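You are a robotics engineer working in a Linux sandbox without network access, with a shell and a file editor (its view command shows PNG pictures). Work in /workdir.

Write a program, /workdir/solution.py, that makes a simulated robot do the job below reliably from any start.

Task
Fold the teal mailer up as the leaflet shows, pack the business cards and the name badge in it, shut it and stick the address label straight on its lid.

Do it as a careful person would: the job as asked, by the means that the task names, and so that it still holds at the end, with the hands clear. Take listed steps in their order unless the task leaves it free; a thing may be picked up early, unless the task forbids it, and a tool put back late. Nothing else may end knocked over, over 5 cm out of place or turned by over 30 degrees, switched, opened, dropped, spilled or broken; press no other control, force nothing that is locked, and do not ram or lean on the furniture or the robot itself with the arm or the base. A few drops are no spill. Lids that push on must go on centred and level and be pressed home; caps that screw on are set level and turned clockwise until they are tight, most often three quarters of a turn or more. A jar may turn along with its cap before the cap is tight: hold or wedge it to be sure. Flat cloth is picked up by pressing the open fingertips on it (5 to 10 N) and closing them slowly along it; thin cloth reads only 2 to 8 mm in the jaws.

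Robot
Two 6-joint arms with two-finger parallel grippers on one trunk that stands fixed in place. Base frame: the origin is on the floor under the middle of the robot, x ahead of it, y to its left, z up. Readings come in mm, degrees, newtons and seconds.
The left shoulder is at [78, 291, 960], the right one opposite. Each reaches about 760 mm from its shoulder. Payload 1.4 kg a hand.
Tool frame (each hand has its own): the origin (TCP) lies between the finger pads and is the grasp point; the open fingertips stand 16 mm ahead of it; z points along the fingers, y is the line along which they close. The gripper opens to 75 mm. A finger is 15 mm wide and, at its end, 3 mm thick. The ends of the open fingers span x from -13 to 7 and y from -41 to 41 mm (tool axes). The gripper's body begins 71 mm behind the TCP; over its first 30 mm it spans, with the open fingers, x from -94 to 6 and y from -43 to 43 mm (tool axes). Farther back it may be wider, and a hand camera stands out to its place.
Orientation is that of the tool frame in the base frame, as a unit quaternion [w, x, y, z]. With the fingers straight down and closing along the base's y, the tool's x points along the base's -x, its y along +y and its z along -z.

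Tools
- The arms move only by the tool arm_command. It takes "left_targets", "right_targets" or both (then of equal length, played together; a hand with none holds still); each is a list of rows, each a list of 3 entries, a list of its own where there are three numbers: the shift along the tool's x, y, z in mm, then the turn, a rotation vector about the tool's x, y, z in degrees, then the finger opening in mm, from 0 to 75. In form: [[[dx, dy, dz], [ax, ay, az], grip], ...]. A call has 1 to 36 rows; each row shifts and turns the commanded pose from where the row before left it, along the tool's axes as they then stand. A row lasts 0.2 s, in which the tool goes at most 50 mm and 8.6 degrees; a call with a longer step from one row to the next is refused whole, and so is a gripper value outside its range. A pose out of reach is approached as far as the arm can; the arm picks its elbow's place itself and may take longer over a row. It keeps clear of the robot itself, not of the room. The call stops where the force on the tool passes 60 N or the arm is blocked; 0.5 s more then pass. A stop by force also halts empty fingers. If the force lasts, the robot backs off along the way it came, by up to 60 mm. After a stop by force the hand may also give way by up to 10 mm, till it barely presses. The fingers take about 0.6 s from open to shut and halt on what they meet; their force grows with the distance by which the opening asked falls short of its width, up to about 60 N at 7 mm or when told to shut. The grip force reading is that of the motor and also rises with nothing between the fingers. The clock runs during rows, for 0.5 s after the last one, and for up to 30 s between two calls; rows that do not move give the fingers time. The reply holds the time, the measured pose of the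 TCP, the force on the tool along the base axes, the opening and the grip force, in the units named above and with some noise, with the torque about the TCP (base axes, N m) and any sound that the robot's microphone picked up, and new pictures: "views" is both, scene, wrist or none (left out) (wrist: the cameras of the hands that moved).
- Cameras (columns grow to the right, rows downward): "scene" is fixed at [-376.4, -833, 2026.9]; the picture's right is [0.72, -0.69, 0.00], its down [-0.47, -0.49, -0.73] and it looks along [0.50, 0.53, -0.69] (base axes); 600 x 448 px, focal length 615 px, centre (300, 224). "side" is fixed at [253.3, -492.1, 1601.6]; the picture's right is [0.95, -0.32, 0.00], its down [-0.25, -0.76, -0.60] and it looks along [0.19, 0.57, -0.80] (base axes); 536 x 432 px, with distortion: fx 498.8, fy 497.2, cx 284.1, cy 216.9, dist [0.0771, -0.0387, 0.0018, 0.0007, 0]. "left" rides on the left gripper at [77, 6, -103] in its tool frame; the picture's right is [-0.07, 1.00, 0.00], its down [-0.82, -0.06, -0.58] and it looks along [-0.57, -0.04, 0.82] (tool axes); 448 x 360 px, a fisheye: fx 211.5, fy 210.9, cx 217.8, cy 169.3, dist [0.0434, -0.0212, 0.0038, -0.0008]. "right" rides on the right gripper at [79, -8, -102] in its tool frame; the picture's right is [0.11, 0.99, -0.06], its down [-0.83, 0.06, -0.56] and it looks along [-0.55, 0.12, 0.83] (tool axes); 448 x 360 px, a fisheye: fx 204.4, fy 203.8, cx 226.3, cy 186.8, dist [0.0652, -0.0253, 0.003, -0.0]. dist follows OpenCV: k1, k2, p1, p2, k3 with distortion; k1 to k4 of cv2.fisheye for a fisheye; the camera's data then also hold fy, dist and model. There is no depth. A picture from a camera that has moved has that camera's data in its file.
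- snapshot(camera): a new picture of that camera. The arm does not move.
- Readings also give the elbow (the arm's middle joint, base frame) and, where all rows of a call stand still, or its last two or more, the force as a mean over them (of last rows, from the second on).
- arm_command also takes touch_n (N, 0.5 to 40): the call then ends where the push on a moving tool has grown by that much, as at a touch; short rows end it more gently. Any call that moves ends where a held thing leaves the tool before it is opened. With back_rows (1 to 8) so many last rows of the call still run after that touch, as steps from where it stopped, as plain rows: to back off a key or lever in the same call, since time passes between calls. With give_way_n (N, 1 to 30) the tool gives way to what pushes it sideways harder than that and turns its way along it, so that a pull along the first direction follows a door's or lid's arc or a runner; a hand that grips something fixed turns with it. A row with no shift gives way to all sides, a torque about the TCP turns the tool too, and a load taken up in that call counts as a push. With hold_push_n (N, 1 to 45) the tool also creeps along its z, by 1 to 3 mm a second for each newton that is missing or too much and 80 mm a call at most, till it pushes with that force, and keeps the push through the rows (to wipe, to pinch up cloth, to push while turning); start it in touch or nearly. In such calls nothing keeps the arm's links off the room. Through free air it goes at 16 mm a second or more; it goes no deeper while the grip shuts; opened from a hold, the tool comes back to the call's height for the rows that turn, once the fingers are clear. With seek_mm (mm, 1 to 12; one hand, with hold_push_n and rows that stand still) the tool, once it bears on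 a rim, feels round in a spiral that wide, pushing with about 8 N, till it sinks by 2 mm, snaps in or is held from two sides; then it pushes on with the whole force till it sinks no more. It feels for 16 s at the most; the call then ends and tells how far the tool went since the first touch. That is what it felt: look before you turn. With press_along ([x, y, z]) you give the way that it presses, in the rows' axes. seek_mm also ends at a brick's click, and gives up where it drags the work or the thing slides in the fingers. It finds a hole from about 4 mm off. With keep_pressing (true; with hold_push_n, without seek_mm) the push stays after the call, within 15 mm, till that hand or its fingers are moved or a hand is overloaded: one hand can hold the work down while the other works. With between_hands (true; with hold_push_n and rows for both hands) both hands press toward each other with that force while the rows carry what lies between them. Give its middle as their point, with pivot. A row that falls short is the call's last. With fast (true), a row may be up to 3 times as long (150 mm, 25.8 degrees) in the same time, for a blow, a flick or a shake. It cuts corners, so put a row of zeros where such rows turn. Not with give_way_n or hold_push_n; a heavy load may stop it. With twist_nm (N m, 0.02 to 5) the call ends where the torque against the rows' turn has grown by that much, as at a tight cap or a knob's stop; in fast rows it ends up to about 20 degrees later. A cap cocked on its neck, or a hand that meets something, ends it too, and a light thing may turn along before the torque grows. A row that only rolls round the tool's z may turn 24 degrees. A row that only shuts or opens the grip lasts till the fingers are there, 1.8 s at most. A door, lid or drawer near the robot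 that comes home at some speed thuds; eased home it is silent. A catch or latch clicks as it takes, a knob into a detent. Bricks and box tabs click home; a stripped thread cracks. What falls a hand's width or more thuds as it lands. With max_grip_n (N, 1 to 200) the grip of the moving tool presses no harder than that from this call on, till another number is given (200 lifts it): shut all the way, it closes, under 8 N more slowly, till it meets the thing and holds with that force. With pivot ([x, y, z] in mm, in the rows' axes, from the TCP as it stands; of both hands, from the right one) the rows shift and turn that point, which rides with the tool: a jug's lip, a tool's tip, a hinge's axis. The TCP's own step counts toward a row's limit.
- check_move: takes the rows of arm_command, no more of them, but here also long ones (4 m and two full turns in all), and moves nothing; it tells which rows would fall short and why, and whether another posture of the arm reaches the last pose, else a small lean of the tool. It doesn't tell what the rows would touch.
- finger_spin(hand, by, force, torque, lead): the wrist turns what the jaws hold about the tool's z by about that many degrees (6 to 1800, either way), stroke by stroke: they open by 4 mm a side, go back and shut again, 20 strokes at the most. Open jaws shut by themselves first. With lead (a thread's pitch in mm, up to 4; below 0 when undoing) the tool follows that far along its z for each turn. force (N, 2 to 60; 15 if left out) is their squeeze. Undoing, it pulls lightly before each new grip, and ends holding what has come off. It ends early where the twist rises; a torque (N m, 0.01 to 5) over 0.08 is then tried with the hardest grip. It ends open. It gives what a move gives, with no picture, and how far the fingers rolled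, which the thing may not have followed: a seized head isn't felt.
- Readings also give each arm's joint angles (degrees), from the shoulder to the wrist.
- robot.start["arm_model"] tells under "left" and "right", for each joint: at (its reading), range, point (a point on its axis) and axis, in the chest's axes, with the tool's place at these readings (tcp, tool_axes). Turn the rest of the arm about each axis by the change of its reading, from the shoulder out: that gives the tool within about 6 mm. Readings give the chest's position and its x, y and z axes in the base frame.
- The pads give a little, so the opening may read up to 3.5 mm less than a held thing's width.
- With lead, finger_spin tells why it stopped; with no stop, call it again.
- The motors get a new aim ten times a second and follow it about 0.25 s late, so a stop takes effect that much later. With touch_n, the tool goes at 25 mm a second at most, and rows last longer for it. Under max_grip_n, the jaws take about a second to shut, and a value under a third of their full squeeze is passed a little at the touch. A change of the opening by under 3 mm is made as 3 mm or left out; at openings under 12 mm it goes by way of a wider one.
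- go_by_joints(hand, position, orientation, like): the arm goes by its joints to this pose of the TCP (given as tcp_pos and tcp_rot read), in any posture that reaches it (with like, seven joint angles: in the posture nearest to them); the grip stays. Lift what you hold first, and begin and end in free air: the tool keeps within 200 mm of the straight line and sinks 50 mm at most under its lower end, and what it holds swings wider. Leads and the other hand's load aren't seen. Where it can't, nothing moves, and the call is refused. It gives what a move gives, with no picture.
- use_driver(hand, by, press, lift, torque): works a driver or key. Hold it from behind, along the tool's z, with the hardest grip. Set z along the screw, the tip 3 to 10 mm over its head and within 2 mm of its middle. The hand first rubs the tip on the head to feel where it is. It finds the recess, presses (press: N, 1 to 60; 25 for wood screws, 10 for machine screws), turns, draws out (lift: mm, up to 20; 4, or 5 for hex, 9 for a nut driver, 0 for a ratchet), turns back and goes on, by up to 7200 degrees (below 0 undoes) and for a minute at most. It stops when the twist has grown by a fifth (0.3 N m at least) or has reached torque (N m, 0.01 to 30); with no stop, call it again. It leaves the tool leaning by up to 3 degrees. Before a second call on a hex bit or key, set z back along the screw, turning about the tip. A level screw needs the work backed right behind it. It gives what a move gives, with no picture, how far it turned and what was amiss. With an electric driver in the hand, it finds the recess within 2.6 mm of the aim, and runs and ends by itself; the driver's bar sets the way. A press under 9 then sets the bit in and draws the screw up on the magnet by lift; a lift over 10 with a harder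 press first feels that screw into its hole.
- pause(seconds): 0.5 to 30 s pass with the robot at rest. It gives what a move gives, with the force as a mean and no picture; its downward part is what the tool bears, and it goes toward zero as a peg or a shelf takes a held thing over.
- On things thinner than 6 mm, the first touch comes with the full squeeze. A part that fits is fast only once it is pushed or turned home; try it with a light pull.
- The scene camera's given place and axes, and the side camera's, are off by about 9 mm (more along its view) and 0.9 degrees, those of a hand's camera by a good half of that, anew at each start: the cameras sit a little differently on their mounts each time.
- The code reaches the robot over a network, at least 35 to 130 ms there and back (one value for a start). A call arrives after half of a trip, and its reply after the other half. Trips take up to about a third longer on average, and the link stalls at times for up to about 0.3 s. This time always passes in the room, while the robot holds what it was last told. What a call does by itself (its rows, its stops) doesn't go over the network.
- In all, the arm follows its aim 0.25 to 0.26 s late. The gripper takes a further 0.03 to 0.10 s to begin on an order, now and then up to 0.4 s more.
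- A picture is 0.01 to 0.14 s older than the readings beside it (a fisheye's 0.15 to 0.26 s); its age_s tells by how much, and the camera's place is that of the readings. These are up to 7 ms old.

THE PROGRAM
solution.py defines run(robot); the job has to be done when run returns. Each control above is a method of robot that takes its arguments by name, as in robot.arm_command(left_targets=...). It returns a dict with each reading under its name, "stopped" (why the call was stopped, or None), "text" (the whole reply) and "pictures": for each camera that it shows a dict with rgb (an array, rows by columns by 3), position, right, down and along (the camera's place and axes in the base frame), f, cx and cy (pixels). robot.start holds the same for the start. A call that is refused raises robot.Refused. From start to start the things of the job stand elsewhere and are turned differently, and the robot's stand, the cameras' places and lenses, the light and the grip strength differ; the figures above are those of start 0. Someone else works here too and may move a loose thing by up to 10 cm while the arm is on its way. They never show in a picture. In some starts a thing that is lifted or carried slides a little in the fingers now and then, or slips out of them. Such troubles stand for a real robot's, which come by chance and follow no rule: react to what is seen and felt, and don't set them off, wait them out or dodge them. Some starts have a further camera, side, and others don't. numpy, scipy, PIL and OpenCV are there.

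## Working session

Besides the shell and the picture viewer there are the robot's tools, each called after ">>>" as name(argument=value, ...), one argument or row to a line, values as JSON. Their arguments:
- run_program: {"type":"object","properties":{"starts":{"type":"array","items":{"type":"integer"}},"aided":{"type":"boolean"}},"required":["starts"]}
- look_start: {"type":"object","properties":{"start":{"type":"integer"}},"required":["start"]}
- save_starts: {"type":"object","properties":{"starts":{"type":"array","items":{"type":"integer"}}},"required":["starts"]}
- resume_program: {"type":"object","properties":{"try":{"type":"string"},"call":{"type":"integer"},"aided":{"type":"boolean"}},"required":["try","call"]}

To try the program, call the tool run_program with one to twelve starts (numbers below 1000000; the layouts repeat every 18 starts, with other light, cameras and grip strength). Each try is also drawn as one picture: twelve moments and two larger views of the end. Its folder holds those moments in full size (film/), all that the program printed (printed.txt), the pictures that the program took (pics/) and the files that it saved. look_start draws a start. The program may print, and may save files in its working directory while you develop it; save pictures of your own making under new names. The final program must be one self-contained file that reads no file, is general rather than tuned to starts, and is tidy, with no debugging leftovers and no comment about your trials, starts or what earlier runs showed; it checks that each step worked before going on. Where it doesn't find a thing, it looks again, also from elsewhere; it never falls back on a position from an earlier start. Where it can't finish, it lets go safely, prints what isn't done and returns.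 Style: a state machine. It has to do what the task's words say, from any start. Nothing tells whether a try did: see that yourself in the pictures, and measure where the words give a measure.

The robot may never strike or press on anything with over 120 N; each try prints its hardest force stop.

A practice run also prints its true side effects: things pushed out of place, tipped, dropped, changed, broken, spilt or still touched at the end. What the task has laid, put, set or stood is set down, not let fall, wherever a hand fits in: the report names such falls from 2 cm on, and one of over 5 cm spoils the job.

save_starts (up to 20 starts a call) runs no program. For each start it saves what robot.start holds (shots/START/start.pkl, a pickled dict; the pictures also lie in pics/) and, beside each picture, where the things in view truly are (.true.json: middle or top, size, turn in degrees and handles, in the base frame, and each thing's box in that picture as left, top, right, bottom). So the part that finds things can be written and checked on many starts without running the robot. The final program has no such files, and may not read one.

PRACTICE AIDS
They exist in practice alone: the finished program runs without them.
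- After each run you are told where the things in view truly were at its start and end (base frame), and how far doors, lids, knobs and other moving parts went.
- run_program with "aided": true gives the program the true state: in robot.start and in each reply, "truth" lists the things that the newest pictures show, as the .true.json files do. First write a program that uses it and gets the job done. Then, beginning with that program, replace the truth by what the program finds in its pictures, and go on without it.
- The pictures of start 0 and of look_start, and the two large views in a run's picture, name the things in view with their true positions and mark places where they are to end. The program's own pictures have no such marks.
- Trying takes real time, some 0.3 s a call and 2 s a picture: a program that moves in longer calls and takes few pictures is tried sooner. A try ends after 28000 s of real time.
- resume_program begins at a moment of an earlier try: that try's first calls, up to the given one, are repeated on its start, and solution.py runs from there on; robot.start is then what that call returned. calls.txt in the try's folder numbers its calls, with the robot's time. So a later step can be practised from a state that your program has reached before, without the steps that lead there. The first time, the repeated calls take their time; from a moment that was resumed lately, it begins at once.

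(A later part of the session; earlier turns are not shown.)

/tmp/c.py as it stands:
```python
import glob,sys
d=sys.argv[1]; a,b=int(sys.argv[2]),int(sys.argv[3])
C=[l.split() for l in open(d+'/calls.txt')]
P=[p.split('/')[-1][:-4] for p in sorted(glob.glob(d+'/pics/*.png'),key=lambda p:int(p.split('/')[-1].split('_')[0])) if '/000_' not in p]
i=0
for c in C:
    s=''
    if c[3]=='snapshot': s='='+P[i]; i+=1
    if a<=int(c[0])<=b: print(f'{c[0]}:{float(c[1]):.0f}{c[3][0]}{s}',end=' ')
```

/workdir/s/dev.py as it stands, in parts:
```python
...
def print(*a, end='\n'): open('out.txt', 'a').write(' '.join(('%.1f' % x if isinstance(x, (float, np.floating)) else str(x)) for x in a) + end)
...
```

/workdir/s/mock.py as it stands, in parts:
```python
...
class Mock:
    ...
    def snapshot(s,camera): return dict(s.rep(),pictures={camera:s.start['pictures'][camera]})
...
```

View /tmp/m.png

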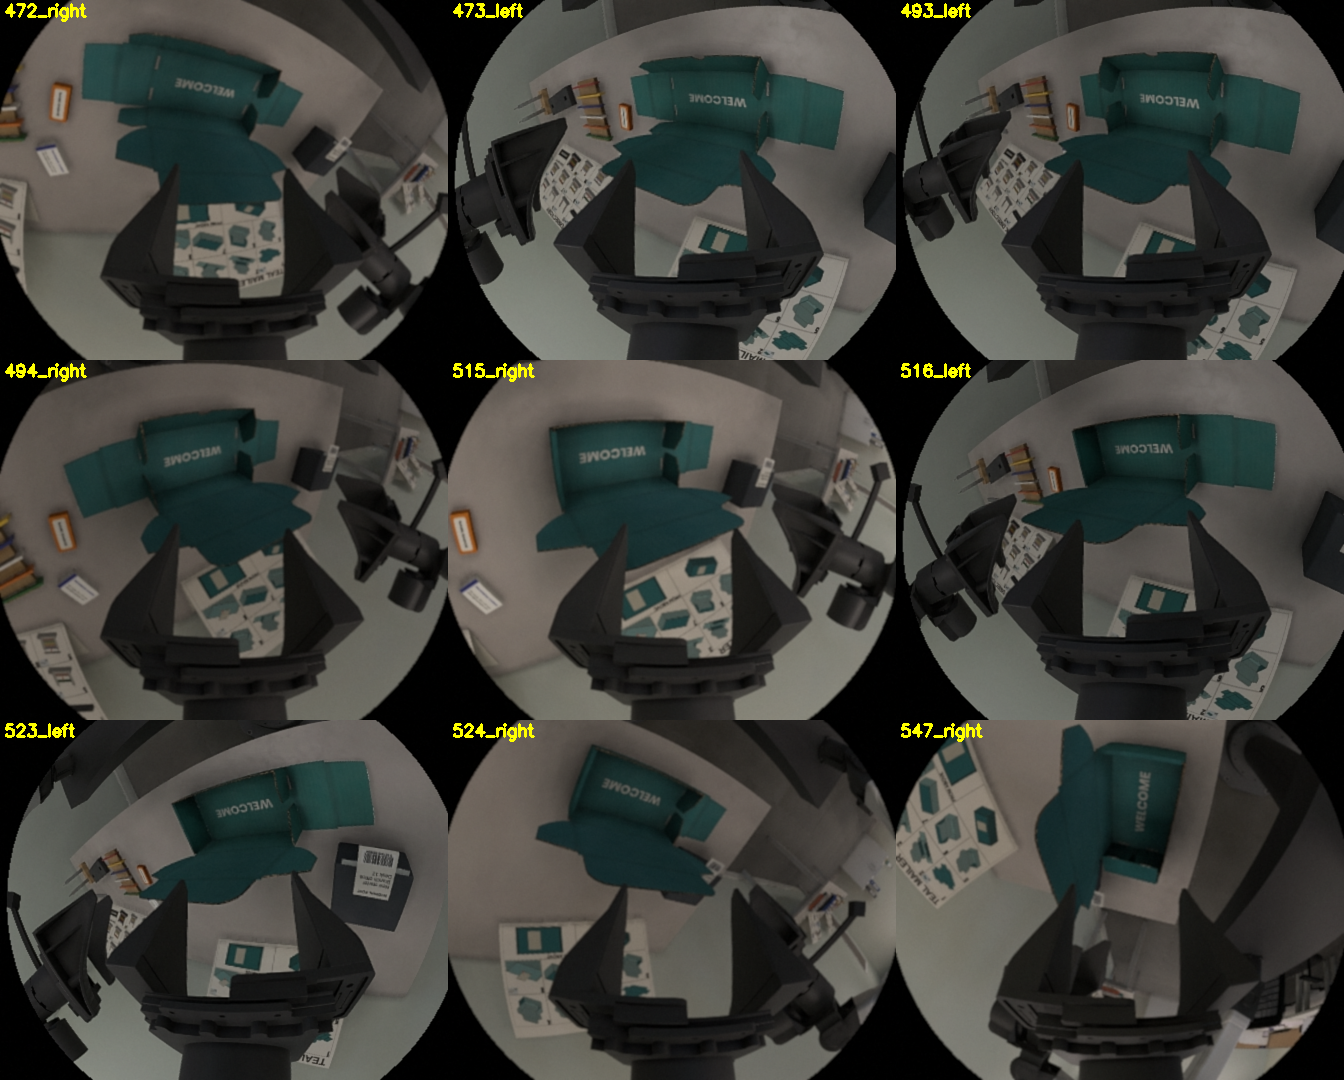

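```bash
cd /workdir && cat > solution.py <<'E'
def run(robot):
    for c in ('scene', 'side', 'right'):
        r = robot.snapshot(camera=c)
    print([(t['name'], t['centre'], t.get('yaw'), t.get('tilt')) for t in r.get('truth', []) if t['name'] in ('name badge', 'business cards')])
    r = robot.start
    print(r.get('right_tcp_pos'), r.get('right_tcp_rot'), r.get('right_gripper_width'))
E
cat > /tmp/m2.py <<'E'
import sys,cv2,numpy as np,glob
d=sys.argv[1]; ims=[]
for n in sys.argv[3:]:
    p=glob.glob(f'{d}/pics/{int(n):03d}_*.png')[0]; im=cv2.imread(p); f=im.astype(float)+3
    m=(f[...,1]/f[...,2]>1.6)&(f[...,1]>25); ys,xs=np.nonzero(m); cx,cy=int(np.median(xs)),int(np.median(ys))
    im=cv2.getRectSubPix(im,(200,170),(cx,cy-15)); im=cv2.resize(im,(440,374),interpolation=cv2.INTER_CUBIC); im=(255*(im/255.)**0.6).astype('uint8')
    cv2.putText(im,p.split('/')[-1][:-4],(4,16),0,0.55,(0,255,255),2); ims.append(im)
c=int(sys.argv[2])
while len(ims)%c: ims.append(ims[0]*0)
cv2.imwrite('/tmp/m.png',np.vstack([np.hstack(ims[i:i+c]) for i in range(0,len(ims),c)]))
E
python3 /tmp/m2.py runs/154_start720013 3 523 524 547 548 555 556 566 567 574
```

```text
(no output)
```

>>> resume_program(
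  try="154_start720001",
  call=166,
  aided=true,
)

```text
start 720001: the program ran to its end; ended at 308 s after 3 calls; force stops 0; side effects: post cards is still touched; picture: runs/156_start720001/film.png
truly, at the start (base frame, mm): teal mailer middle [407.0, -38.0, 754.0], turned -111.0 degrees; business cards middle [647.0, -264.0, 762.0], turned 76.0 degrees; teal mailer inside top [411.0, -40.0, 755.0], turned -111.0 degrees; name badge middle [434.0, -304.0, 761.0], turned 25.0 degrees; address label middle [601.0, 254.0, 828.0], turned -121.0 degrees; teal mailer front wall middle [329.0, -8.0, 754.0], turned to 0.0 degrees (shut 90.0, open 0.0); teal mailer right inner wall middle [338.0, -217.0, 754.0], turned to 0.0 degrees (shut 90.0, open 0.0); teal mailer right wall top middle [349.0, -189.0, 754.0], turned to 0.0 degrees (shut 90.0, open 0.0); teal mailer left front ear middle [374.0, 106.0, 754.0], turned to -0.0 degrees (shut 90.0, open 0.0); teal mailer right outer wall middle [360.0, -159.0, 754.0], turned to 0.0 degrees (shut 90.0, open 0.0); teal mailer right front ear middle [286.0, -123.0, 754.0], turned to -0.0 degrees (shut 90.0, open 0.0); teal mailer right back ear middle [440.0, -182.0, 754.0], turned to 0.0 degrees (shut 90.0, open 0.0); teal mailer left outer wall middle [454.0, 83.0, 754.0], turned to 0.0 degrees (shut 90.0, open 0.0); teal mailer left wall top middle [465.0, 112.0, 754.0], turned to 0.0 degrees (shut 90.0, open 0.0); teal mailer left inner wall middle [476.0, 141.0, 754.0], turned to 0.0 degrees (shut 90.0, open 0.0); teal mailer right lid wing middle [523.0, -205.0, 754.0], turned to 0.0 degrees (shut 90.0, open 0.0)
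truly, at the end (base frame, mm): teal mailer middle [374.0, 3.0, 754.0], turned -116.0 degrees; business cards middle [497.0, -391.0, 804.0], turned -11.0 degrees; teal mailer inside top [378.0, 1.0, 755.0], turned -116.0 degrees; name badge middle [434.0, -304.0, 761.0], turned 25.0 degrees; address label middle [601.0, 254.0, 828.0], turned -121.0 degrees; name slat middle [460.0, -566.0, 770.0], turned -97.0 degrees; name slat middle [498.0, -570.0, 770.0], turned -97.0 degrees; slat holder middle [441.0, -563.0, 760.0], turned -97.0 degrees; name slat middle [422.0, -561.0, 770.0], turned -97.0 degrees; name slat middle [535.0, -575.0, 770.0], turned -97.0 degrees; name slat middle [384.0, -556.0, 770.0], turned -97.0 degrees; name slat middle [347.0, -552.0, 770.0], turned -97.0 degrees; teal mailer right lid wing middle [474.0, -174.0, 754.0], turned to 0.0 degrees (shut 90.0, open 0.0); teal mailer right back ear middle [394.0, -143.0, 754.0], turned to 0.0 degrees (shut 90.0, open 0.0); teal mailer right inner wall middle [289.0, -169.0, 754.0], turned to -0.0 degrees (shut 90.0, open 0.0); teal mailer tuck flap middle [595.0, -107.0, 754.0], turned to 0.0 degrees (shut 90.0, open 0.0)
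truly, parts that move: teal mailer front wall turns from 90 (shut) to 0 (open) degrees: 0 at the start, 0 to 0 on the way, 0 at the end; teal mailer right inner wall turns from 90 (shut) to 0 (open) degrees: 0 at the start, 0 to 0 on the way, -0 at the end; teal mailer right wall top turns from 90 (shut) to 0 (open) degrees: 0 at the start, 0 to 0 on the way, -0 at the end; teal mailer left front ear turns from 90 (shut) to 0 (open) degrees: -0 at the start, -0 to -0 on the way, -0 at the end; teal mailer right outer wall turns from 90 (shut) to 0 (open) degrees: 0 at the start, 0 to 0 on the way, 0 at the end; teal mailer right front ear turns from 90 (shut) to 0 (open) degrees: -0 at the start, -0 to -0 on the way, -0 at the end; teal mailer right back ear turns from 90 (shut) to 0 (open) degrees: 0 at the start, 0 to 0 on the way, 0 at the end; teal mailer left outer wall turns from 90 (shut) to 0 (open) degrees: 0 at the start, 0 to 0 on the way, 0 at the end
[('business cards', [497.0, -391.0, 804.0], -11.0, 0), ('name badge', [434.0, -304.0, 761.0], 25.0, 0)]
[490.9, -392.5, 817.1] [0.185, 0.055, 0.98, -0.044] 56.7
```

View /tmp/m.png

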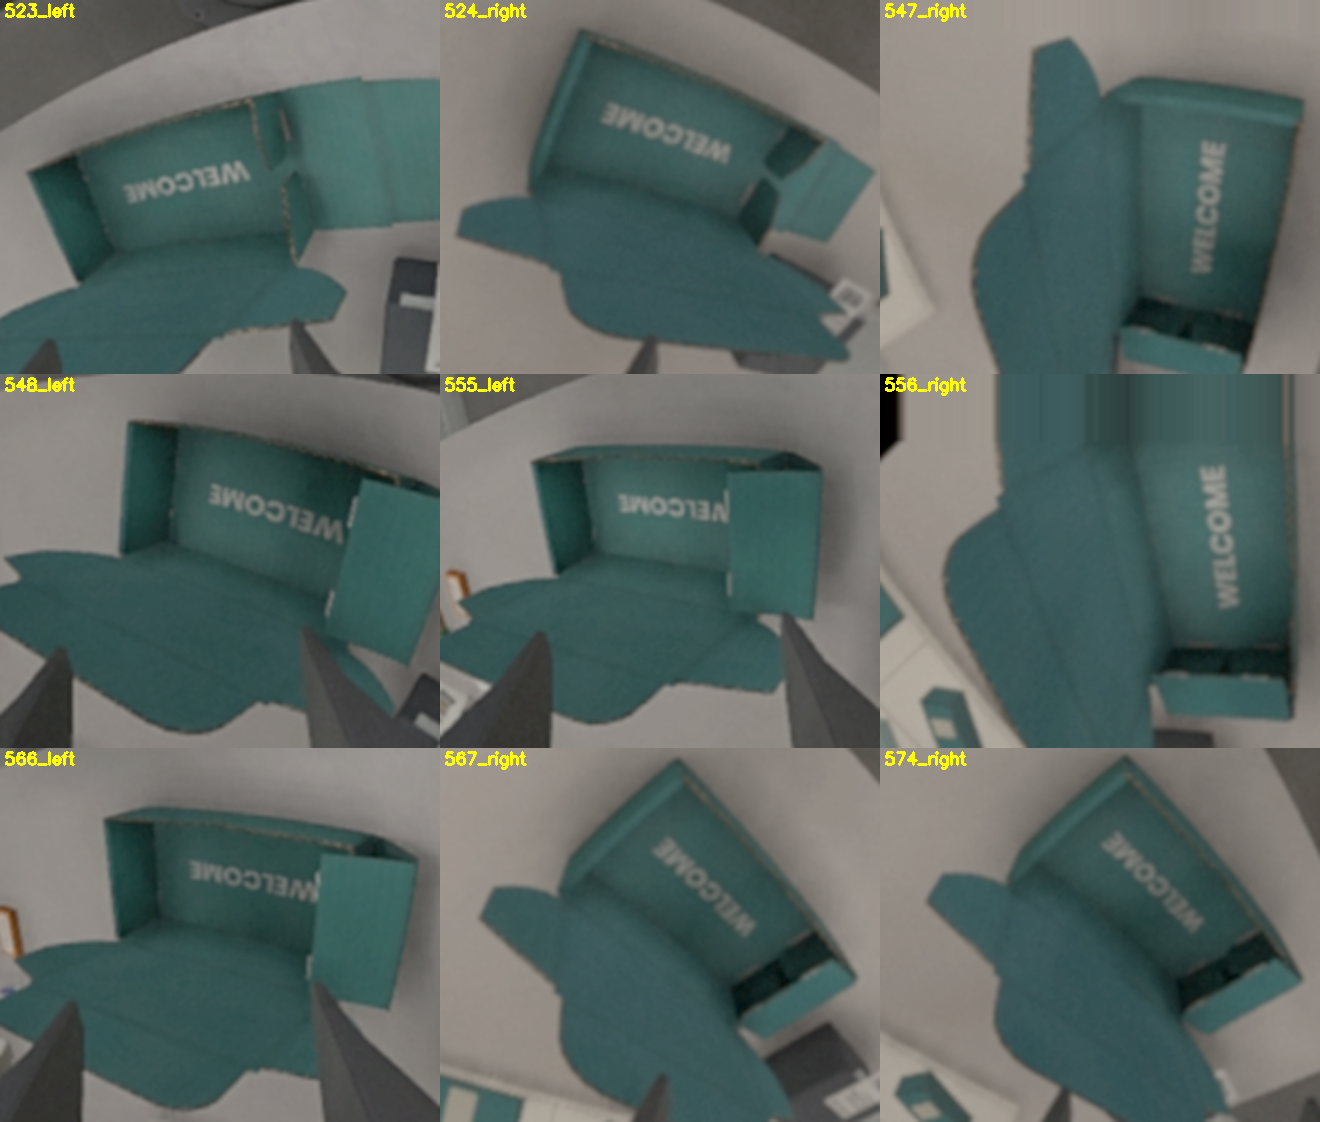

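>>> resume_program(
  try="154_start720001",
  call=173,
  aided=true,
)

```text
start 720001: the program ran to its end; ended at 323 s after 3 calls; force stops 0; side effects: post box left side is still touched; post badge is still touched; picture: runs/157_start720001/film.png
truly, at the start (base frame, mm): teal mailer middle [407.0, -38.0, 754.0], turned -111.0 degrees; business cards middle [647.0, -264.0, 762.0], turned 76.0 degrees; teal mailer inside top [411.0, -40.0, 755.0], turned -111.0 degrees; name badge middle [434.0, -304.0, 761.0], turned 25.0 degrees; address label middle [601.0, 254.0, 828.0], turned -121.0 degrees; teal mailer front wall middle [329.0, -8.0, 754.0], turned to 0.0 degrees (shut 90.0, open 0.0); teal mailer right inner wall middle [338.0, -217.0, 754.0], turned to 0.0 degrees (shut 90.0, open 0.0); teal mailer right wall top middle [349.0, -189.0, 754.0], turned to 0.0 degrees (shut 90.0, open 0.0); teal mailer left front ear middle [374.0, 106.0, 754.0], turned to -0.0 degrees (shut 90.0, open 0.0); teal mailer right outer wall middle [360.0, -159.0, 754.0], turned to 0.0 degrees (shut 90.0, open 0.0); teal mailer right front ear middle [286.0, -123.0, 754.0], turned to -0.0 degrees (shut 90.0, open 0.0); teal mailer right back ear middle [440.0, -182.0, 754.0], turned to 0.0 degrees (shut 90.0, open 0.0); teal mailer left outer wall middle [454.0, 83.0, 754.0], turned to 0.0 degrees (shut 90.0, open 0.0); teal mailer left wall top middle [465.0, 112.0, 754.0], turned to 0.0 degrees (shut 90.0, open 0.0); teal mailer left inner wall middle [476.0, 141.0, 754.0], turned to 0.0 degrees (shut 90.0, open 0.0); teal mailer right lid wing middle [523.0, -205.0, 754.0], turned to 0.0 degrees (shut 90.0, open 0.0)
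truly, at the end (base frame, mm): teal mailer middle [374.0, 3.0, 754.0], turned -116.0 degrees; business cards middle [521.0, -396.0, 762.0], turned -11.0 degrees; teal mailer inside top [378.0, 1.0, 755.0], turned -116.0 degrees; name badge middle [416.0, -240.0, 761.0], turned 24.0 degrees; address label middle [601.0, 254.0, 828.0], turned -121.0 degrees; teal mailer left outer wall middle [432.0, 119.0, 754.0], turned to -0.0 degrees (shut 90.0, open 0.0); teal mailer left wall top middle [446.0, 148.0, 754.0], turned to 0.3 degrees (shut 90.0, open 0.0); teal mailer left front ear middle [355.0, 149.0, 754.0], turned to 0.0 degrees (shut 90.0, open 0.0); teal mailer left inner wall middle [459.0, 175.0, 754.0], turned to -0.0 degrees (shut 90.0, open 0.0); teal mailer right lid wing middle [474.0, -174.0, 754.0], turned to 0.0 degrees (shut 90.0, open 0.0); teal mailer right back ear middle [394.0, -143.0, 754.0], turned to 0.0 degrees (shut 90.0, open 0.0); teal mailer left back ear middle [502.0, 76.0, 754.0], turned to 0.0 degrees (shut 90.0, open 0.0); teal mailer right inner wall middle [289.0, -169.0, 754.0], turned to -0.0 degrees (shut 90.0, open 0.0); teal mailer right wall top middle [303.0, -142.0, 754.0], turned to -0.0 degrees (shut 90.0, open 0.0); teal mailer front wall middle [299.0, 40.0, 754.0], turned to 0.0 degrees (shut 90.0, open 0.0); teal mailer right outer wall middle [316.0, -113.0, 754.0], turned to 0.0 degrees (shut 90.0, open 0.0)
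truly, parts that move: teal mailer front wall turns from 90 (shut) to 0 (open) degrees: 0 at the start, 0 to 0 on the way, 0 at the end; teal mailer right inner wall turns from 90 (shut) to 0 (open) degrees: 0 at the start, 0 to 0 on the way, -0 at the end; teal mailer right wall top turns from 90 (shut) to 0 (open) degrees: 0 at the start, 0 to 0 on the way, -0 at the end; teal mailer left front ear turns from 90 (shut) to 0 (open) degrees: -0 at the start, -0 to -0 on the way, 0 at the end; teal mailer right outer wall turns from 90 (shut) to 0 (open) degrees: 0 at the start, 0 to 0 on the way, 0 at the end; teal mailer right front ear turns from 90 (shut) to 0 (open) degrees: -0 at the start, -0 to -0 on the way, -0 at the end; teal mailer right back ear turns from 90 (shut) to 0 (open) degrees: 0 at the start, 0 to 0 on the way, 0 at the end; teal mailer left outer wall turns from 90 (shut) to 0 (open) degrees: 0 at the start, 0 to 0 on the way, -0 at the end
[('business cards', [521.0, -396.0, 762.0], -11.0, 0), ('name badge', [416.0, -240.0, 761.0], 24.0, 0)]
[418.1, -217.2, 783.8] [0.009, -0.162, 0.987, -0.014] 0.0
```

```bash
cd /workdir && sed -n 1,75p s/70_moves.py; cat s/76_shove.py
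```

```text
# ------------------------------------------------------------------- moves in the mailer's frame

Step = namedtuple('Step', 'hand ways routed width rest folds firm steer', defaults=(False, None, 0, {}, False, 0))
Step.__doc__ = """Part of a script. routed: the first waypoint is reached on a planned way. width: the
opening that has to be read after it. rest: seconds to wait then. folds: the creases' new angles.
firm: the hand pushes on till it has really reached the last waypoint. steer: the force that the
hand may add to keep to every waypoint."""
ONE_WALL, DOUBLE_WALL = (0.4, 5.0), (3.0, 16.0)
SPRING = 0.6            # the part of a bend that stays in a crease
FIRST_PEAK = 118        # as far as a wrist can twist the front wall
SET_TIME = 12           # how long a crease is held overbent


def tip(x, y, z, along, camera=(0, -1, 0)):
    """A fingertip pose, by its place, the way the fingers point and the side the camera is on."""
    return shift(x, y, z) @ facing(along, camera)


def down(newtons):
    return 0, 0, -newtons


def leaning(hand, x, y, z, lean):
    """A pose with the jaws closing along y and the hand leaning out to its own side."""
    return tip(x, y, z, (-SIDE[hand] * lean, 0, -1), (SIDE[hand], 0, 0))


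def hold_down(hand, x, y, opening, force, tilt=0.0):
    """Steps that press the card to the bench, and that leave it; with a tilt the hand leans to the front."""
    high, low, on = (shift(SIDE[hand] * x, y, z) @ turn(X, tilt) @ leaning(hand, 0, 0, 0, 0.8) for z in (70, 9, 1))
    return ([Step(hand, [Way(high, opening), Way(low, opening, speed=20), Way(on, opening), Way(on, opening, force)], True)],
            [Step(hand, [Way(on, opening), Way(high, opening, speed=20)])])


def pinch(hand, pose, opening=34, distance=60):
    return [Step(hand, [Way(pose @ shift(0, 0, -distance), opening), Way(pose, opening)] + [Way(pose)] * 4, True, ONE_WALL)]


def unpinch(hand, pose, opening=26, distance=60):
    return [Step(hand, [Way(pose)] + [Way(pose, opening)] * 3 + [Way(pose @ shift(0, 0, -distance), opening, speed=18)])]


def on_front_wall(hand, angle):
    return shift(0, -HALF_DEPTH, 0) @ turn(X, 90 - angle) @ leaning(hand, SIDE[hand] * 52, 0, 32, 0.75)


def carry_script(hand, mailer, move):
    """Takes the mailer by its front wall and sets it down so much farther on."""
    hold, raised = on_front_wall(hand, mailer['front']), shift(0, 0, 5)
    return pinch(hand, hold) + [Step(hand, [Way(raised @ hold), Way(raised @ move @ hold)], width=ONE_WALL)] + unpinch(hand, move @ hold)


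def first_fold_script(hand, mailer, tilt):
    """One open finger's flat lifts the jutting edge of the front wall; then the jaws shut on it and twist it on."""
    def at(angle, opening=0.0, push=0.0, out=0.0, above=0.0):
        edge = place(shift(SIDE[hand] * 36, -HALF_DEPTH - out, above) @ turn(X, -angle) @ shift(0, -WALL, 0))
        depth = np.interp(angle, (62, 78), (min(WIDE_OPEN * sin(tilt) - 4, 25), 24))
        slope = np.interp(angle + 2 * above, (0, 78, 180), (tilt, 12, -90))
        return Way(shift(*edge) @ turn(X, slope) @ leaning(hand, 0, opening / 2, -depth, 0.35), opening, (0, push, 0), 12 if out else 6)

    hold, leave = hold_down(OTHER[hand], 0, 40, 52, (0, -2.5, -22))
    start, rest = np.clip(mailer['front'], 0, 60), 66
    lift = [at(a, np.interp(a, (20, 78), (WIDE_OPEN, 20)), np.interp(a, (12, 45, 78), (6, 3.5, 2.3))) for a in np.linspace(start, 78, 8)]
    return (hold + [Step(hand, [at(start, lift[0].grip, 0, *away) for away in ((14, 42), (14, 18), (8, 0))] + lift[:1] + lift
                         + [at(78, 10, 2)] * 2 + [at(78)] * 3, True, ONE_WALL)]
            + leave + [Step(OTHER[hand], [Way(leaning(OTHER[hand], -SIDE[hand] * 120, 0, 110, 0.8), 44, speed=24)]),
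                       Step(hand, [at(angle) for angle in np.linspace(78, FIRST_PEAK, 5)], width=ONE_WALL, rest=SET_TIME),
                       Step(hand, [at(angle) for angle in np.linspace(FIRST_PEAK, 78, 4)], folds={'front': rest})] + unpinch(hand, at(78).pose))


def front_script(hand, mailer, peak):
    """A fingertip bends the front wall over, while the other hand holds the blank in line with it."""
    def at(angle, above=0.0):
        wall = shift(SIDE[hand] * 26, -HALF_DEPTH, above) @ turn(X, -angle)
        return Way(tip(*place(wall @ shift(0, -42, -4)), (-SIDE[hand] * 0.55, 0.3, -1), (SIDE[hand], 0, 0)), 0,
# ------------------------------------------------------------------------- sliding the flat blank

# Inside corners of the blank's outline: where a fingertip sits, and where it comes down beside it.
NOOKS = np.array([[(s * x, y, 0) for x, y in nook] for s in (-1, 1) for nook in
                  (((151, -59.5), (166, -71)), ((151, 59.5), (166, 73)), ((113, 116), (138, 125)), ((92, 222), (108, 232)))])
NOOK_PAIRS = np.array([pair for a, b in ((0, 1), (1, 0), (2, 2), (0, 2), (2, 0), (0, 3), (3, 0)) for pair in ((a, b + 4), (b + 4, a))])
SPOTS = np.array([[(x, y, 2)] * 2 for x, y in ((-150, 0), (150, 0), (-70, -80), (70, -80), (-70, 190), (70, 190), (0, 245), (0, 40))], float)
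SPOT_PAIRS = np.argwhere(norm(SPOTS[:, None, 0] - SPOTS[:, 0], axis=-1) > 200)
RIM = EDGE_POINTS[::5]


def pushing(hand, points):
    """Poses for shut fingertips on the bench, as upright as the reach allows."""
    out = points - SHOULDER[hand]
    tilt = np.interp(norm(out[..., :2], axis=-1), (250, 450, 680), (-10, 6, 48))
    return shift(*np.moveaxis(points, -1, 0)) @ turn(Z, atan(out[..., Y], out[..., X])) @ turn(Y, 180 - tilt) @ shift(-3, 0, 0)


class Slider:
    """Moves the flat blank with two fingertips, set into opposite inside corners of its outline or else pressed on it."""
    DRAG = 1.4

    def __init__(self, worker):
        self.worker, self.hands, self.bench = worker, worker.hands, worker.bench

    def hardship(self, poses):
        """For each of these poses of the blank: the cost of passing it, and the room at each pair of corners."""
        bench, ground = self.bench, GRID + [0, 0, self.bench.height + 5]

        def on_map(values, points):
            return sample(values, ((points[..., :2] - GRID[0, 0, :2]) / CELL)[..., ::-1], values.min())

        fixed = bench.distance(ground, bench.movable)
        rim, nooks, landings = carry(poses, RIM), carry(poses, NOOKS[:, 0]), carry(poses, NOOKS[:, 1])
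        rooms = [(nooks[:, NOOK_PAIRS[:, 0], Y] - nooks[:, NOOK_PAIRS[:, 1], Y] - 110) / 3]
        for k, hand in enumerate(HANDS):
            room = np.min([fixed - 40, bench.inset(ground) - 26, 655 - norm((ground - SHOULDER[hand])[..., :2], axis=-1)], 0)
            rooms.append(np.minimum(on_map(room, nooks), on_map(room, landings))[:, NOOK_PAIRS[:, k]])
        return (1 + 0.02 * np.maximum(28 - on_map(fixed, rim).min(1), 0) ** 2
                + 0.03 * np.clip(25 - on_map(bench.distance(ground, (MAILER,)), rim).min(1), 0, 25)
                + np.maximum(90 - bench.inset(place(poses @ shift(*BLANK_BALANCE))), 0)), np.int8(np.min(rooms, 0).clip(-120, 0))

    def path(self, goal):
        """Poses of the blank, from where it lies to the goal."""
        axes = np.arange(300, 641, 20.0), np.arange(-340, 341, 20.0), np.arange(0, 360, 10.0)
        states = np.stack(np.meshgrid(*axes, indexing='ij'), -1)
        index, states = np.arange(states.size // 3).reshape(states.shape[:3]), states.reshape(-1, 3)

        def poses_of(states):
            return shift(states[:, 0], states[:, 1], place(goal)[Z]) @ turn(Z, states[:, 2]) @ inv(shift(*BLANK_MIDDLE))

        def lengths(steps):
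            return norm(np.c_[steps[:, :2], 2.8 * wrap(steps[:, 2])], axis=1)

        hardship, rooms = (np.concatenate(parts) for parts in zip(*(self.hardship(poses_of(part)) for part in np.array_split(states, 12))))
        sources = np.tile(index.ravel(), 27)
        targets = np.concatenate([np.roll(index, step, (0, 1, 2)).ravel() for step in itertools.product((-1, 0, 1), repeat=3)])
        spans = lengths(states[targets] - states[sources])
        costs = spans * (hardship[sources] + hardship[targets] + np.maximum(-np.minimum(rooms[sources], rooms[targets]).max(1), 0))
        graph = csr_matrix((costs[spans < 50], (sources[spans < 50], targets[spans < 50])))
        ends = np.array([np.r_[place(pose @ shift(*BLANK_MIDDLE))[:2], yaw_of(pose)] for pose in (self.bench.mailer.pose, goal)])
        first, last = (lengths(states - end).argmin() for end in ends)
        toward = csgraph.dijkstra(graph, indices=last, return_predecessors=True)[1]
        chain = [first]
        while chain[-1] != last:
            chain.append(toward[chain[-1]])
        course = np.vstack([ends[:1], states[chain[1:-1]], ends[1:]])
        course[:, 2] = np.unwrap(course[:, 2], period=360)
        for _ in range(3):
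            course[1:-1] = (course[:-2] + course[1:-1] + course[2:]) / 3
        return poses_of(course)

    def stroke(self, path, holds):
        """For the pair of holds that follows the path farthest: each hand's poses, from its landing on; or None."""
        options = []
        for pair in holds:
            tracks = {hand: pushing(hand, np.vstack([carry(path[0], [landing]), carry(path, [seat])[:, 0]]) - UP)
                      for hand, (seat, landing) in zip(HANDS, pair)}
            rooms = [sphere_gap(*(body_spheres(hand, joints_for(hand, tracks[hand])[0], 0) for hand in HANDS)) - 25]
            for hand, poses in tracks.items():
                rooms += [20 - self.worker.strains(hand, shift(0, 0, 5) @ poses, 0, (MAILER,)), self.bench.inset(place(poses)) - 10]
            room = np.minimum.accumulate(np.min(rooms, 0))
            options.append(((room > 0).sum(), room[room > 0].sum(), tracks))
        count, _, tracks = max(options, key=lambda option: option[:2])
        return {hand: poses[:count] for hand, poses in tracks.items()} if count >= 3 else None

    def slide(self, path):
        hands, tracks, bearing, squeeze = self.hands, self.stroke(path, NOOKS[NOOK_PAIRS]), 1.8, 0.8
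        if tracks is None:
            tracks, bearing, squeeze = self.stroke(path[:5], SPOTS[SPOT_PAIRS]), 5, 0
        if tracks is None:
            raise Setback('the blank offers the fingertips no hold')
        for hand in HANDS:
            hands.make_way(hand, shift(0, 0, 35) @ tracks[hand][0])
        for hand in sorted(HANDS, key=lambda hand: SIDE[hand] * place(tracks[hand][0])[Y]):
            hands.go(hand, shift(0, 0, 35) @ tracks[hand][0], 0)
        hands.together({hand: [Way(poses[0]), Way(poses[0], force=down(bearing))] for hand, poses in tracks.items()})
        urge = {hand: np.zeros(3) for hand in HANDS}
        count = len(tracks[LEFT])
        for k in list(range(1, count)) + [count - 1] * 2:
            inward = {hand: unit(place(tracks[OTHER[hand]][k] - tracks[hand][k])) for hand in HANDS}
            hands.together({hand: [Way(poses[k], 0, urge[hand] + down(bearing) + squeeze * inward[hand]
                                       + self.DRAG * unit(place(poses[k] - poses[k - 1])), 9)] for hand, poses in tracks.items()})
            lags = {hand: place(tracks[hand][k] - hands[hand].pose) * [1, 1, 0] for hand in HANDS}
            if max(map(norm, lags.values())) > 30:
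                break
            caged = np.clip(np.mean([lags[hand] @ inward[hand] for hand in HANDS]), -5, 5)
            for hand in HANDS:
                urge[hand] = np.clip(urge[hand] + 0.07 * (lags[hand] - caged * inward[hand]), -2.5, 2.5)
        hands.together({hand: [Way(shift(*(up * UP - out * inward[hand])) @ hands[hand].pose, speed=speed)
                               for up, out, speed in ((0, 0, 12), (6, 6, 12), (48, 10, 20))] for hand in HANDS})
        self.bench.mailer = self.bench.mailer.moved(path[k - 1])
```

```bash
cd /workdir && cp bak/153/solution_final.py solution.py && sed -n 1,250p s/60_motion.py
```

```text
# -------------------------------------------------------------------------------------- moving

Way = namedtuple('Way', 'pose grip force speed', defaults=(0.0, (0, 0, 0), 12.0))
Way.__doc__ = """A waypoint: fingertip pose, opening, force to exert, and mm a row on the way there."""
ROW_SHIFT, ROW_TURN, CALL_ROWS = 48.0, 8.3, 36
LEAST_GRIP, TOUCHING_GRIP, FULL_GRIP = 0.5, 1, 200      # newtons


class Arm:
    """One arm: what it was told, what it reads, and how its readings differ from the truth."""

    def __init__(self, hand, reply):
        self.hand = hand
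        self.errors = ERROR_MEAN.copy()
        self.white = white_of(reply['pictures'][hand]['rgb'])
        self.load = None                        # the thing held, posed in the fingertips' frame
        self.squeeze = FULL_GRIP                # the most that the jaws may press
        self.adrift = False                     # after a row that fell short, its command is only roughly known
        self.read(reply)
        self.camera = Camera(reply['pictures'][hand])
        self.mount = inv(self.reading) @ self.camera.told_pose
        self.aim = Way(self.pose, WIDE_OPEN)
        self.restart()

    def read(self, reply):
        w, x, y, z = reply[self.hand + '_tcp_rot']
        self.reading = (shift(*reply[self.hand + '_tcp_pos']) @ spin(np.degrees(Rotation.from_quat([x, y, z, w]).as_rotvec()))
                        @ shift(0, 0, TIP_BEYOND_TCP))
        self.joints = joints_for(self.hand, self.reading)[0]
        self.width, self.grip_force = reply[self.hand + '_gripper_width'], reply[self.hand + '_gripper_force']

    def restart(self, command=None):
        """Takes the measured pose as the commanded one, as the robot does after a stop."""
        self.command = self.reading if command is None else command
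        self.wanted, self.lead = self.joints, np.zeros(6)
        self.aim = Way(self.pose, self.aim.grip)

    @property
    def pose(self):
        return true_tip_pose(self.hand, self.joints, self.errors)

    def held(self):
        """The thing held, posed in the base frame."""
        return self.load._replace(pose=self.pose @ self.load.pose)

    def has_lost_item(self):
        return self.load is not None and self.grip_force < LEAST_GRIP

    def joints_to_reach(self, poses):
        """The motor angles at which the fingertips truly are at these poses."""
        joints = joints_for(self.hand, poses)[0]
        for _ in range(3):
            nominal = tip_pose(self.hand, joints) @ inv(true_tip_pose(self.hand, joints, self.errors)) @ poses
            joints = joints_for(self.hand, nominal)[0]
        return joints

    def view(self, picture):
        view = View(picture, self.white)
        view.hand, view.joints, view.reading = self.hand, self.joints, self.reading
        self.correct(view)
        return view

    def correct(self, view):
        view.pose = true_camera_pose(self.hand, view.joints, view.told_pose, self.errors)

    def spheres(self, joints, grip, berth=False):
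        """The spheres that cover the arm and what it holds."""
        centres, radii = body_spheres(self.hand, joints, grip, berth)
        if self.load is None:
            return centres, radii
        return np.concatenate([centres, carry(tip_pose(self.hand, joints), self.load.corners())], -2), np.r_[radii, [10] * 8]

    def commands(self, ways):
        """Poses to command for these row-sized steps, led ahead for friction and for the force."""
        joints = self.joints_to_reach(np.array([way.pose for way in ways]))
        led = pushing_joints(self.hand, joints, [way.force for way in ways])
        for row, wanted in zip(led, joints):
            change = wanted - self.wanted
            self.lead = self.lead + np.clip(np.sign(change) * JOINT_DRAG - self.lead, -np.abs(change), np.abs(change))
            self.wanted = wanted
            row += self.lead
        self.aim = ways[-1]
        return tip_pose(self.hand, np.clip(led, JOINT_LOW + 0.7, JOINT_HIGH - 0.7))

    def force_to_move(self, offset):
        """The force at the fingertips that makes the soft joints give by this much."""
        frames = link_frames(self.hand, self.joints)
        levers = joint_torques(self.hand, frames, place(frames[6]), np.eye(3))
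        return np.linalg.solve(1000 * np.radians(levers / JOINT_STIFFNESS) @ levers.T + np.eye(3), offset)

    def row_toward(self, pose, grip):
        """One row that goes as far toward a commanded pose as a row may, and whether it arrives."""
        tcp = shift(0, 0, -TIP_BEYOND_TCP)
        step = inv(self.command @ tcp) @ pose @ tcp
        offset, rotvec = place(step), rotvec_of(step)
        excess = max(1.0, norm(offset) / ROW_SHIFT, norm(rotvec) / ROW_TURN)
        self.command = self.command @ tcp @ shift(*offset / excess) @ spin(rotvec / excess) @ inv(tcp)
        return [(offset / excess).tolist(), (rotvec / excess).tolist(), float(np.clip(grip, 0, WIDE_OPEN))], excess == 1


def in_rows(starts, plans):
    """Cuts the hands' waypoints into steps of one row each, in step with each other."""
    steps = {hand: [] for hand in plans}
    last = dict(starts)
    for ways in zip(*plans.values()):
        legs = [(last[hand], way) for hand, way in zip(plans, ways)]
        count = 1
        for a, b in legs:
            distance, angle = apart(a.pose, b.pose)
            count = max(count, distance / b.speed, angle / min(7.5, 0.6 * b.speed), norm(np.subtract(a.force, b.force)) / 3)
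        fractions = np.linspace(0, 1, int(np.ceil(count - 1e-6)) + 1)[1:]
        for hand, (a, b) in zip(plans, legs):
            steps[hand] += [Way(pose, b.grip, a.force + part * np.subtract(b.force, a.force))
                            for pose, part in zip(blend(a.pose, b.pose, fractions), fractions)]
            last[hand] = b
    return steps


def row_named(text, count):
    """The index of the row that a reply's text names first."""
    numbers = [int(word) for word in text.split() if word.isdigit()] + [1]
    return min(numbers[0], count) - 1


def lookout(hand, x, y, height):
    out = np.array([x - SHOULDER[hand][X], y - SHOULDER[hand][Y], 0])
    return shift(x, y, height) @ facing(-UP + unit(out) * (norm(out) - 220) / 400, -out)


class Hands:
    """Both arms, moved in true fingertip poses and kept clear of what the bench model holds."""

    def __init__(self, robot, bench):
        self.robot, self.bench = robot, bench
        self.arms = {hand: Arm(hand, robot.start) for hand in HANDS}
        self.random = np.random.default_rng(0)
        self.clicks = 0

    def __getitem__(self, hand):
        return self.arms[hand]

    def take(self, reply):
        for arm in self.arms.values():
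            if arm.hand + '_tcp_pos' in reply:
                arm.read(reply)
        self.clicks += str(reply.get('heard', '')).count('click')
        return reply

    def look(self, hand):
        return self[hand].view(self.take(self.robot.snapshot(camera=hand))['pictures'][hand])

    def wait(self, seconds):
        self.take(self.robot.pause(seconds=seconds))

    def play(self, steps):
        """Sends row-sized steps in one call; tells how many of them were done."""
        sent = {hand: [self[hand].command] for hand in steps}
        commands = {hand: self[hand].commands(ways) for hand, ways in steps.items()}
        rows, origins = {hand: [] for hand in steps}, []
        done = 0
        while done < len(next(iter(steps.values()))) and len(origins) < CALL_ROWS:
            arrived = True
            for hand, ways in steps.items():
                row, there = self[hand].row_toward(commands[hand][done], ways[done].grip)
                rows[hand].append(row)
                sent[hand].append(self[hand].command)
                arrived &= there
            origins.append(done)
            done += arrived
        try:
            reply = self.take(self.robot.arm_command(max_grip_n=min(self[hand].squeeze for hand in rows),
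                                                     **{hand + '_targets': rows[hand] for hand in rows}))
        except self.robot.Refused as refusal:
            for hand in steps:
                self[hand].restart(sent[hand][0])
            raise Setback(f'a move was refused: {refusal}') from refusal
        for hand in HANDS if reply['stopped'] else ():
            self[hand].restart()
        if self[RIGHT].has_lost_item():
            raise Setback(f'the {self[RIGHT].load.name} slipped')
        if reply['stopped']:
            if 'left the tool' not in reply['stopped']:
                raise Setback(reply['stopped'])
            return origins[row_named(reply['stopped'], len(origins))] + 1
        shortfalls = [reply[key] for key in reply if 'out of reach' in key]
        if shortfalls:
            for hand in steps:
                self[hand].restart(sent[hand][row_named(shortfalls[0], len(origins))])
                self[hand].adrift = True
            raise Setback('a pose was out of reach')
        return done

    def together(self, plans):
        """Moves the hands through their waypoints, of which each has equally many."""
        steps = in_rows({hand: self[hand].aim for hand in plans}, plans)
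        while any(steps.values()):
            done = self.play({hand: ways[:CALL_ROWS] for hand, ways in steps.items()})
            steps = {hand: ways[done:] for hand, ways in steps.items()}

    def follow(self, hand, ways):
        self.together({hand: ways})

    def settle(self, hand, tolerance=1.5):
        """Leads the command on, in free air, till the hand has really arrived."""
        arm = self[hand]
        for _ in range(2):
            if apart(arm.pose, arm.aim.pose)[0] < tolerance:
                return
            arm.lead = np.clip(arm.lead + 0.8 * (arm.wanted - arm.joints), -1.5, 1.5)
            self.follow(hand, [arm.aim])

    def press_on(self, hand):
        """Leads a pushing hand on by what it lags behind its aim."""
        arm = self[hand]
        goal, push = arm.aim.pose, unit(arm.aim.force)
        for _ in range(3):
            lag = min(place(goal - arm.pose) @ push, 12)
            if lag < 1.2:
                return
            self.follow(hand, [arm.aim._replace(pose=shift(*lag * push) @ arm.aim.pose, speed=5)])

    def steer(self, hand, ways, most):
        """Goes from waypoint to waypoint against a light load, adding what force it takes to pass through them."""
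        arm = self[hand]
        extra = np.subtract(arm.aim.force, ways[0].force, dtype=float)
        for way in ways:
            for _ in range(3):
                self.follow(hand, [way._replace(force=way.force + extra)])
                lag = place(way.pose - arm.pose)
                extra += arm.force_to_move(lag * max(0, 1 - 1.5 / norm(lag)))
                extra /= max(1, norm(extra) / most)
                if norm(lag) < 4.5:
                    break
            if norm(lag) > 16:
                raise Setback(f'something holds the {hand} hand back')

    def grasp(self, hand, width, force):
        """Takes a carton without denting it.

        The jaws move by 3 mm at least. So they halt just outside the carton and take one such step,
        from a little nearer each time, till they press hard enough to lift it.
        """
        arm, pose, outside = self[hand], self[hand].aim.pose, width + 2.6
        for _ in range(12):
            self.follow(hand, [Way(pose, outside)] * 3)
            if arm.grip_force > TOUCHING_GRIP:          # the fingertips drag on the bench
                pose = shift(0, 0, 1) @ pose
            else:
                arm.squeeze, opening, outside = TOUCHING_GRIP, arm.width - 1.35, outside - 0.5
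                self.follow(hand, [Way(pose, opening)] * 3)
```

```bash
cd /workdir && for r in runs/1[45]*_start*; do f=$r/out.txt; [ -f $f ] || f=$r/printed.txt; n=$(grep -c "^fold_sides:" $f); [ $n -gt 0 ] && echo "$(basename $r) $(grep '^fold_sides:' $f | cut -c13-45 | uniq -c | tr '\n' ';' | tr -s ' ')"; done; python3 /tmp/c.py runs/154_start720005 395 470 | cut -c1-900
```

```text
145_start262  1 the left hand does not hold what ;
151_start272  1 the left hand does not hold what ;
151_start274  2 the right hand does not hold what;
152_start275  1 the right hand does not hold what;
152_start280  1 the left hand does not hold what ;
153_start5416  2 the right hand does not hold what;
154_start720005  1 the left hand does not hold what ;
154_start720013  1 a pose was out of reach; 2 the left hand does not hold what ; 1 a pose was out of reach; 8 the left hand does not hold what ; 1 there is no room for the next mov;
154_start720015  1 the left hand does not hold what ;
395:897a 396:897s=446_right 397:899a 398:900a 399:901a 400:902a 401:904a 402:905a 403:906a 404:908a 405:909a 406:910a 407:911a 408:915a 409:915s=460_left 410:919a 411:922a 412:923a 413:924a 414:927a 415:930a 416:934a 417:938a 418:938s=469_right 419:938s=470_left 420:942a 421:948a 422:948s=473_right 423:950a 424:954a 425:954s=477_right 426:956a 427:958a 428:958s=480_right 429:961a 430:962a 431:962s=483_right 432:964a 433:965a 434:966a 435:967a 436:968a 437:969a 438:970a 439:972a 440:973a 441:974a 442:975a 443:976a 444:978a 445:979a 446:980a 447:982a 448:983a 449:984a 450:985a 451:988a 452:988a 453:991a 454:993a 455:995a 456:998a 457:998s=509_right 458:1001a 459:1002a 460:1002a 461:1002s=514_right 462:1004a 463:1006a 464:1007a 465:1008a 466:1009a 467:1010a 468:1012a 469:1013a 470:1014a 
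```

```bash
cd /workdir && for r in 145_start262 151_start272 151_start274 152_start275 152_start280; do echo "== $r"; grep -B5 -A7 "^fold_sides:" runs/$r/out.txt | grep -v "leans\|strain" | cut -c1-150 | tr -s ' ' | tr '\n' '|'; echo; done; sed -n 250,356p s/60_motion.py | grep -n "def " ; sed -n '/def realign/,/^$/p' s/60_motion.py; sed -n '/def let_go/,/^$/p' s/60_motion.py
```

```text
== 145_start262
#336 t784 fold_sides| site 0 (array([395. , 0. , 761.6]), np.float64(-98.0)) 12.3 [80] 2| M 394,1,762/-98 LID=-2 rfe=90 rt=88|fold_sides: the left hand does not hold what it should|#358 t841 fold_sides| M 410,-53,762/-97 lw=-6 lo=55 lt=107 li=102 ?0.05| M 409,-61,762/-97 lo=51 lt=120| site 0 False 0.0 [0] 2| !#383 heard: click, click| M 406,-68,762/-96 lo=91 lt=93 li=91|
== 151_start272
 M 388,13,746/-80 fr=86 ro=91 rt=98 ri=87|#423 t975 fold_sides| site 0 False 0.0 [0] 2|fold_sides: the left hand does not hold what it should|#439 t1016 fold_sides| M 381,7,746/-82 fr=90 ba=90 lo=55 lt=-8 li=95 rfe=90 rt=88 ri=92| site 0 False 0.0 [0] 2| !#463 heard: click, click| M 388,-10,746/-82 lo=91 lt=93 li=91|
== 151_start274
 M 437,-49,746/-89 fr=101 ba=88|#454 t1119 fold_sides| site 0 False 0.0 [0] 2|fold_sides: the right hand does not hold what it should|#469 t1156 fold_sides| M 457,29,746/-92 fr=87 ba=83 ro=52 rt=107 ri=102| M 457,31,746/-92 lt=4 li=4 rt=118| site 0 False 0.0 [0, 2] 4| M 457,29,746/-92 ba=87|#490 t1209 fold_sides| site 0 False 0.0 [0] 2|fold_sides: the right hand does not hold what it should|#502 t1240 fold_sides| M 499,55,746/-112 fr=74 ba=81 ri=92 ?0.05| M 499,54,746/-112 lt=-0 ro=42 ri=108| site 0 (array([440. , 0. , 745.9]), np.float64(-90.0)) 11.3 [43, 34] 4| M 434,4,746/-90 ro=52 rt=-37 ri=65|
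== 152_start275
#290 t682 fold_ears|#290 t682 fold_sides| site 0 False 1.2 [1] 2|fold_sides: the right hand does not hold what it should|#304 t719 fold_sides| M 440,88,756/-94 fr=80 ro=57 rt=-30 ri=72| M 442,90,756/-94 | site 0 False 3.8 [3] 2| !#327 heard: click, click|
== 152_start280
 M 395,-49,761/-98 rfe=90 rt=88|fold_sides: the left hand does not hold what it should|#388 t969 fold_sides| M 402,-119,761/-94 lo=57 lt=-30 li=76| M 404,-121,761/-94 | site 0 False 0.0 [0] 2| !#415 heard: click, click|
14:    def let_go(self, hand, slack):
21:    def clearance(self, hand, joints, grip):
30:    def route(self, hand, goal, grip, margin):
41:        def is_clear(joints):
66:    def go(self, hand, pose, grip=None, speed=36.0):
84:    def park(self, hand):
87:    def realign(self, hand):
100:    def make_way(self, hand, poses):
    def realign(self, hand):
        """Gives a hand in free air a known command again, in the usual posture, and parks it."""
        arm = self[hand]
        arm.restart()
        x, y, z, w = Rotation.from_matrix(arm.command[:3, :3]).as_quat()
        try:
            self.take(self.robot.go_by_joints(hand=hand, position=place(arm.command @ shift(0, 0, -TIP_BEYOND_TCP)).tolist(),
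                                              orientation=[w, x, y, z], like=np.insert(arm.joints, 2, 0).tolist()))
        except self.robot.Refused as refusal:
            print(f'the {hand} hand goes on from where it reads: {refusal}')
        arm.adrift = False
        self.park(hand)

    def let_go(self, hand, slack):
        """Halves a hand's push and squeeze without moving it, opens the jaws, and ends the push."""
        arm = self[hand]
        here, opening = arm.pose, min(arm.width + slack, WIDE_OPEN)
        eased = Way(blend(arm.aim.pose, here, [0.55])[0], max(arm.width - 3.2, arm.aim.grip), 0.5 * np.array(arm.aim.force))
        self.follow(hand, [eased] * 2 + [eased._replace(grip=opening)] * 3 + [Way(here, opening)])
```

```bash
cd /workdir && cat > solution.py <<'E'
def run(robot):
    r = robot.start
    print(r['text'][:1500])
    for c in ('scene', 'left', 'right'):
        r = robot.snapshot(camera=c)
E
python3 /tmp/c.py runs/154_start720005 325 392; echo; python3 /tmp/c.py runs/154_start720015 340 440
```

```text
325:742a 326:743a 327:746a 328:748a 329:750a 330:752a 331:754a 332:755a 333:756a 334:757a 335:758a 336:764p 337:767a 338:769a 339:772a 340:776a 341:776s=389_right 342:776s=390_left 343:780a 344:781a 345:782a 346:785a 347:788a 348:789a 349:791a 350:793a 351:795a 352:804a 353:805a 354:808a 355:809a 356:811a 357:814a 358:817a 359:821a 360:821s=409_left 361:821s=410_right 362:827a 363:829a 364:829s=413_left 365:829s=414_right 366:835a 367:836a 368:836a 369:839a 370:842a 371:843a 372:844a 373:846a 374:853a 375:856a 376:857a 377:860a 378:862a 379:863a 380:864a 381:865a 382:866a 383:867a 384:873p 385:876a 386:878a 387:881a 388:886a 389:886s=439_left 390:886s=440_right 391:890a 392:894a 
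340:810a 341:811a 342:812a 343:817a 344:819a 345:824a 346:826a 347:826s=397_left 348:827s=398_right 349:832a 350:832a 351:833a 352:836a 353:839a 354:840a 355:840a 356:843a 357:844a 358:847a 359:855a 360:856a 361:858a 362:860a 363:862a 364:865a 365:867a 366:869a 367:871a 368:872a 369:873a 370:874a 371:880p 372:883a 373:885a 374:888a 375:892a 376:892s=428_right 377:892s=429_left 378:898a 379:902a 380:905a 381:908a 382:909a 383:911a 384:913a 385:915a 386:924a 387:924a 388:927a 389:928a 390:931a 391:934a 392:937a 393:940a 394:940s=447_left 395:940s=448_right 396:946a 397:948a 398:948s=451_left 399:948s=452_right 400:953a 401:953a 402:954a 403:957a 404:960a 405:961a 406:962a 407:964a 408:971a 409:974a 410:975a 411:978a 412:980a 413:983a 414:985a 415:986a 416:987a 417:988a 418:989a 419:996p 420:998a 421:1000a 422:1004a 423:1008a 424:1008s=478_left 425:1008s=479_right 426:1012a 427:1017a 428:1017s=482_right 429:1021a 430:1021a 431:1021s=485_right 432:1023a 433:1024a 434:1026a 435:1027a 436:1028a 437:1029a 438:1030a 439:1031a 440:1035a 
```

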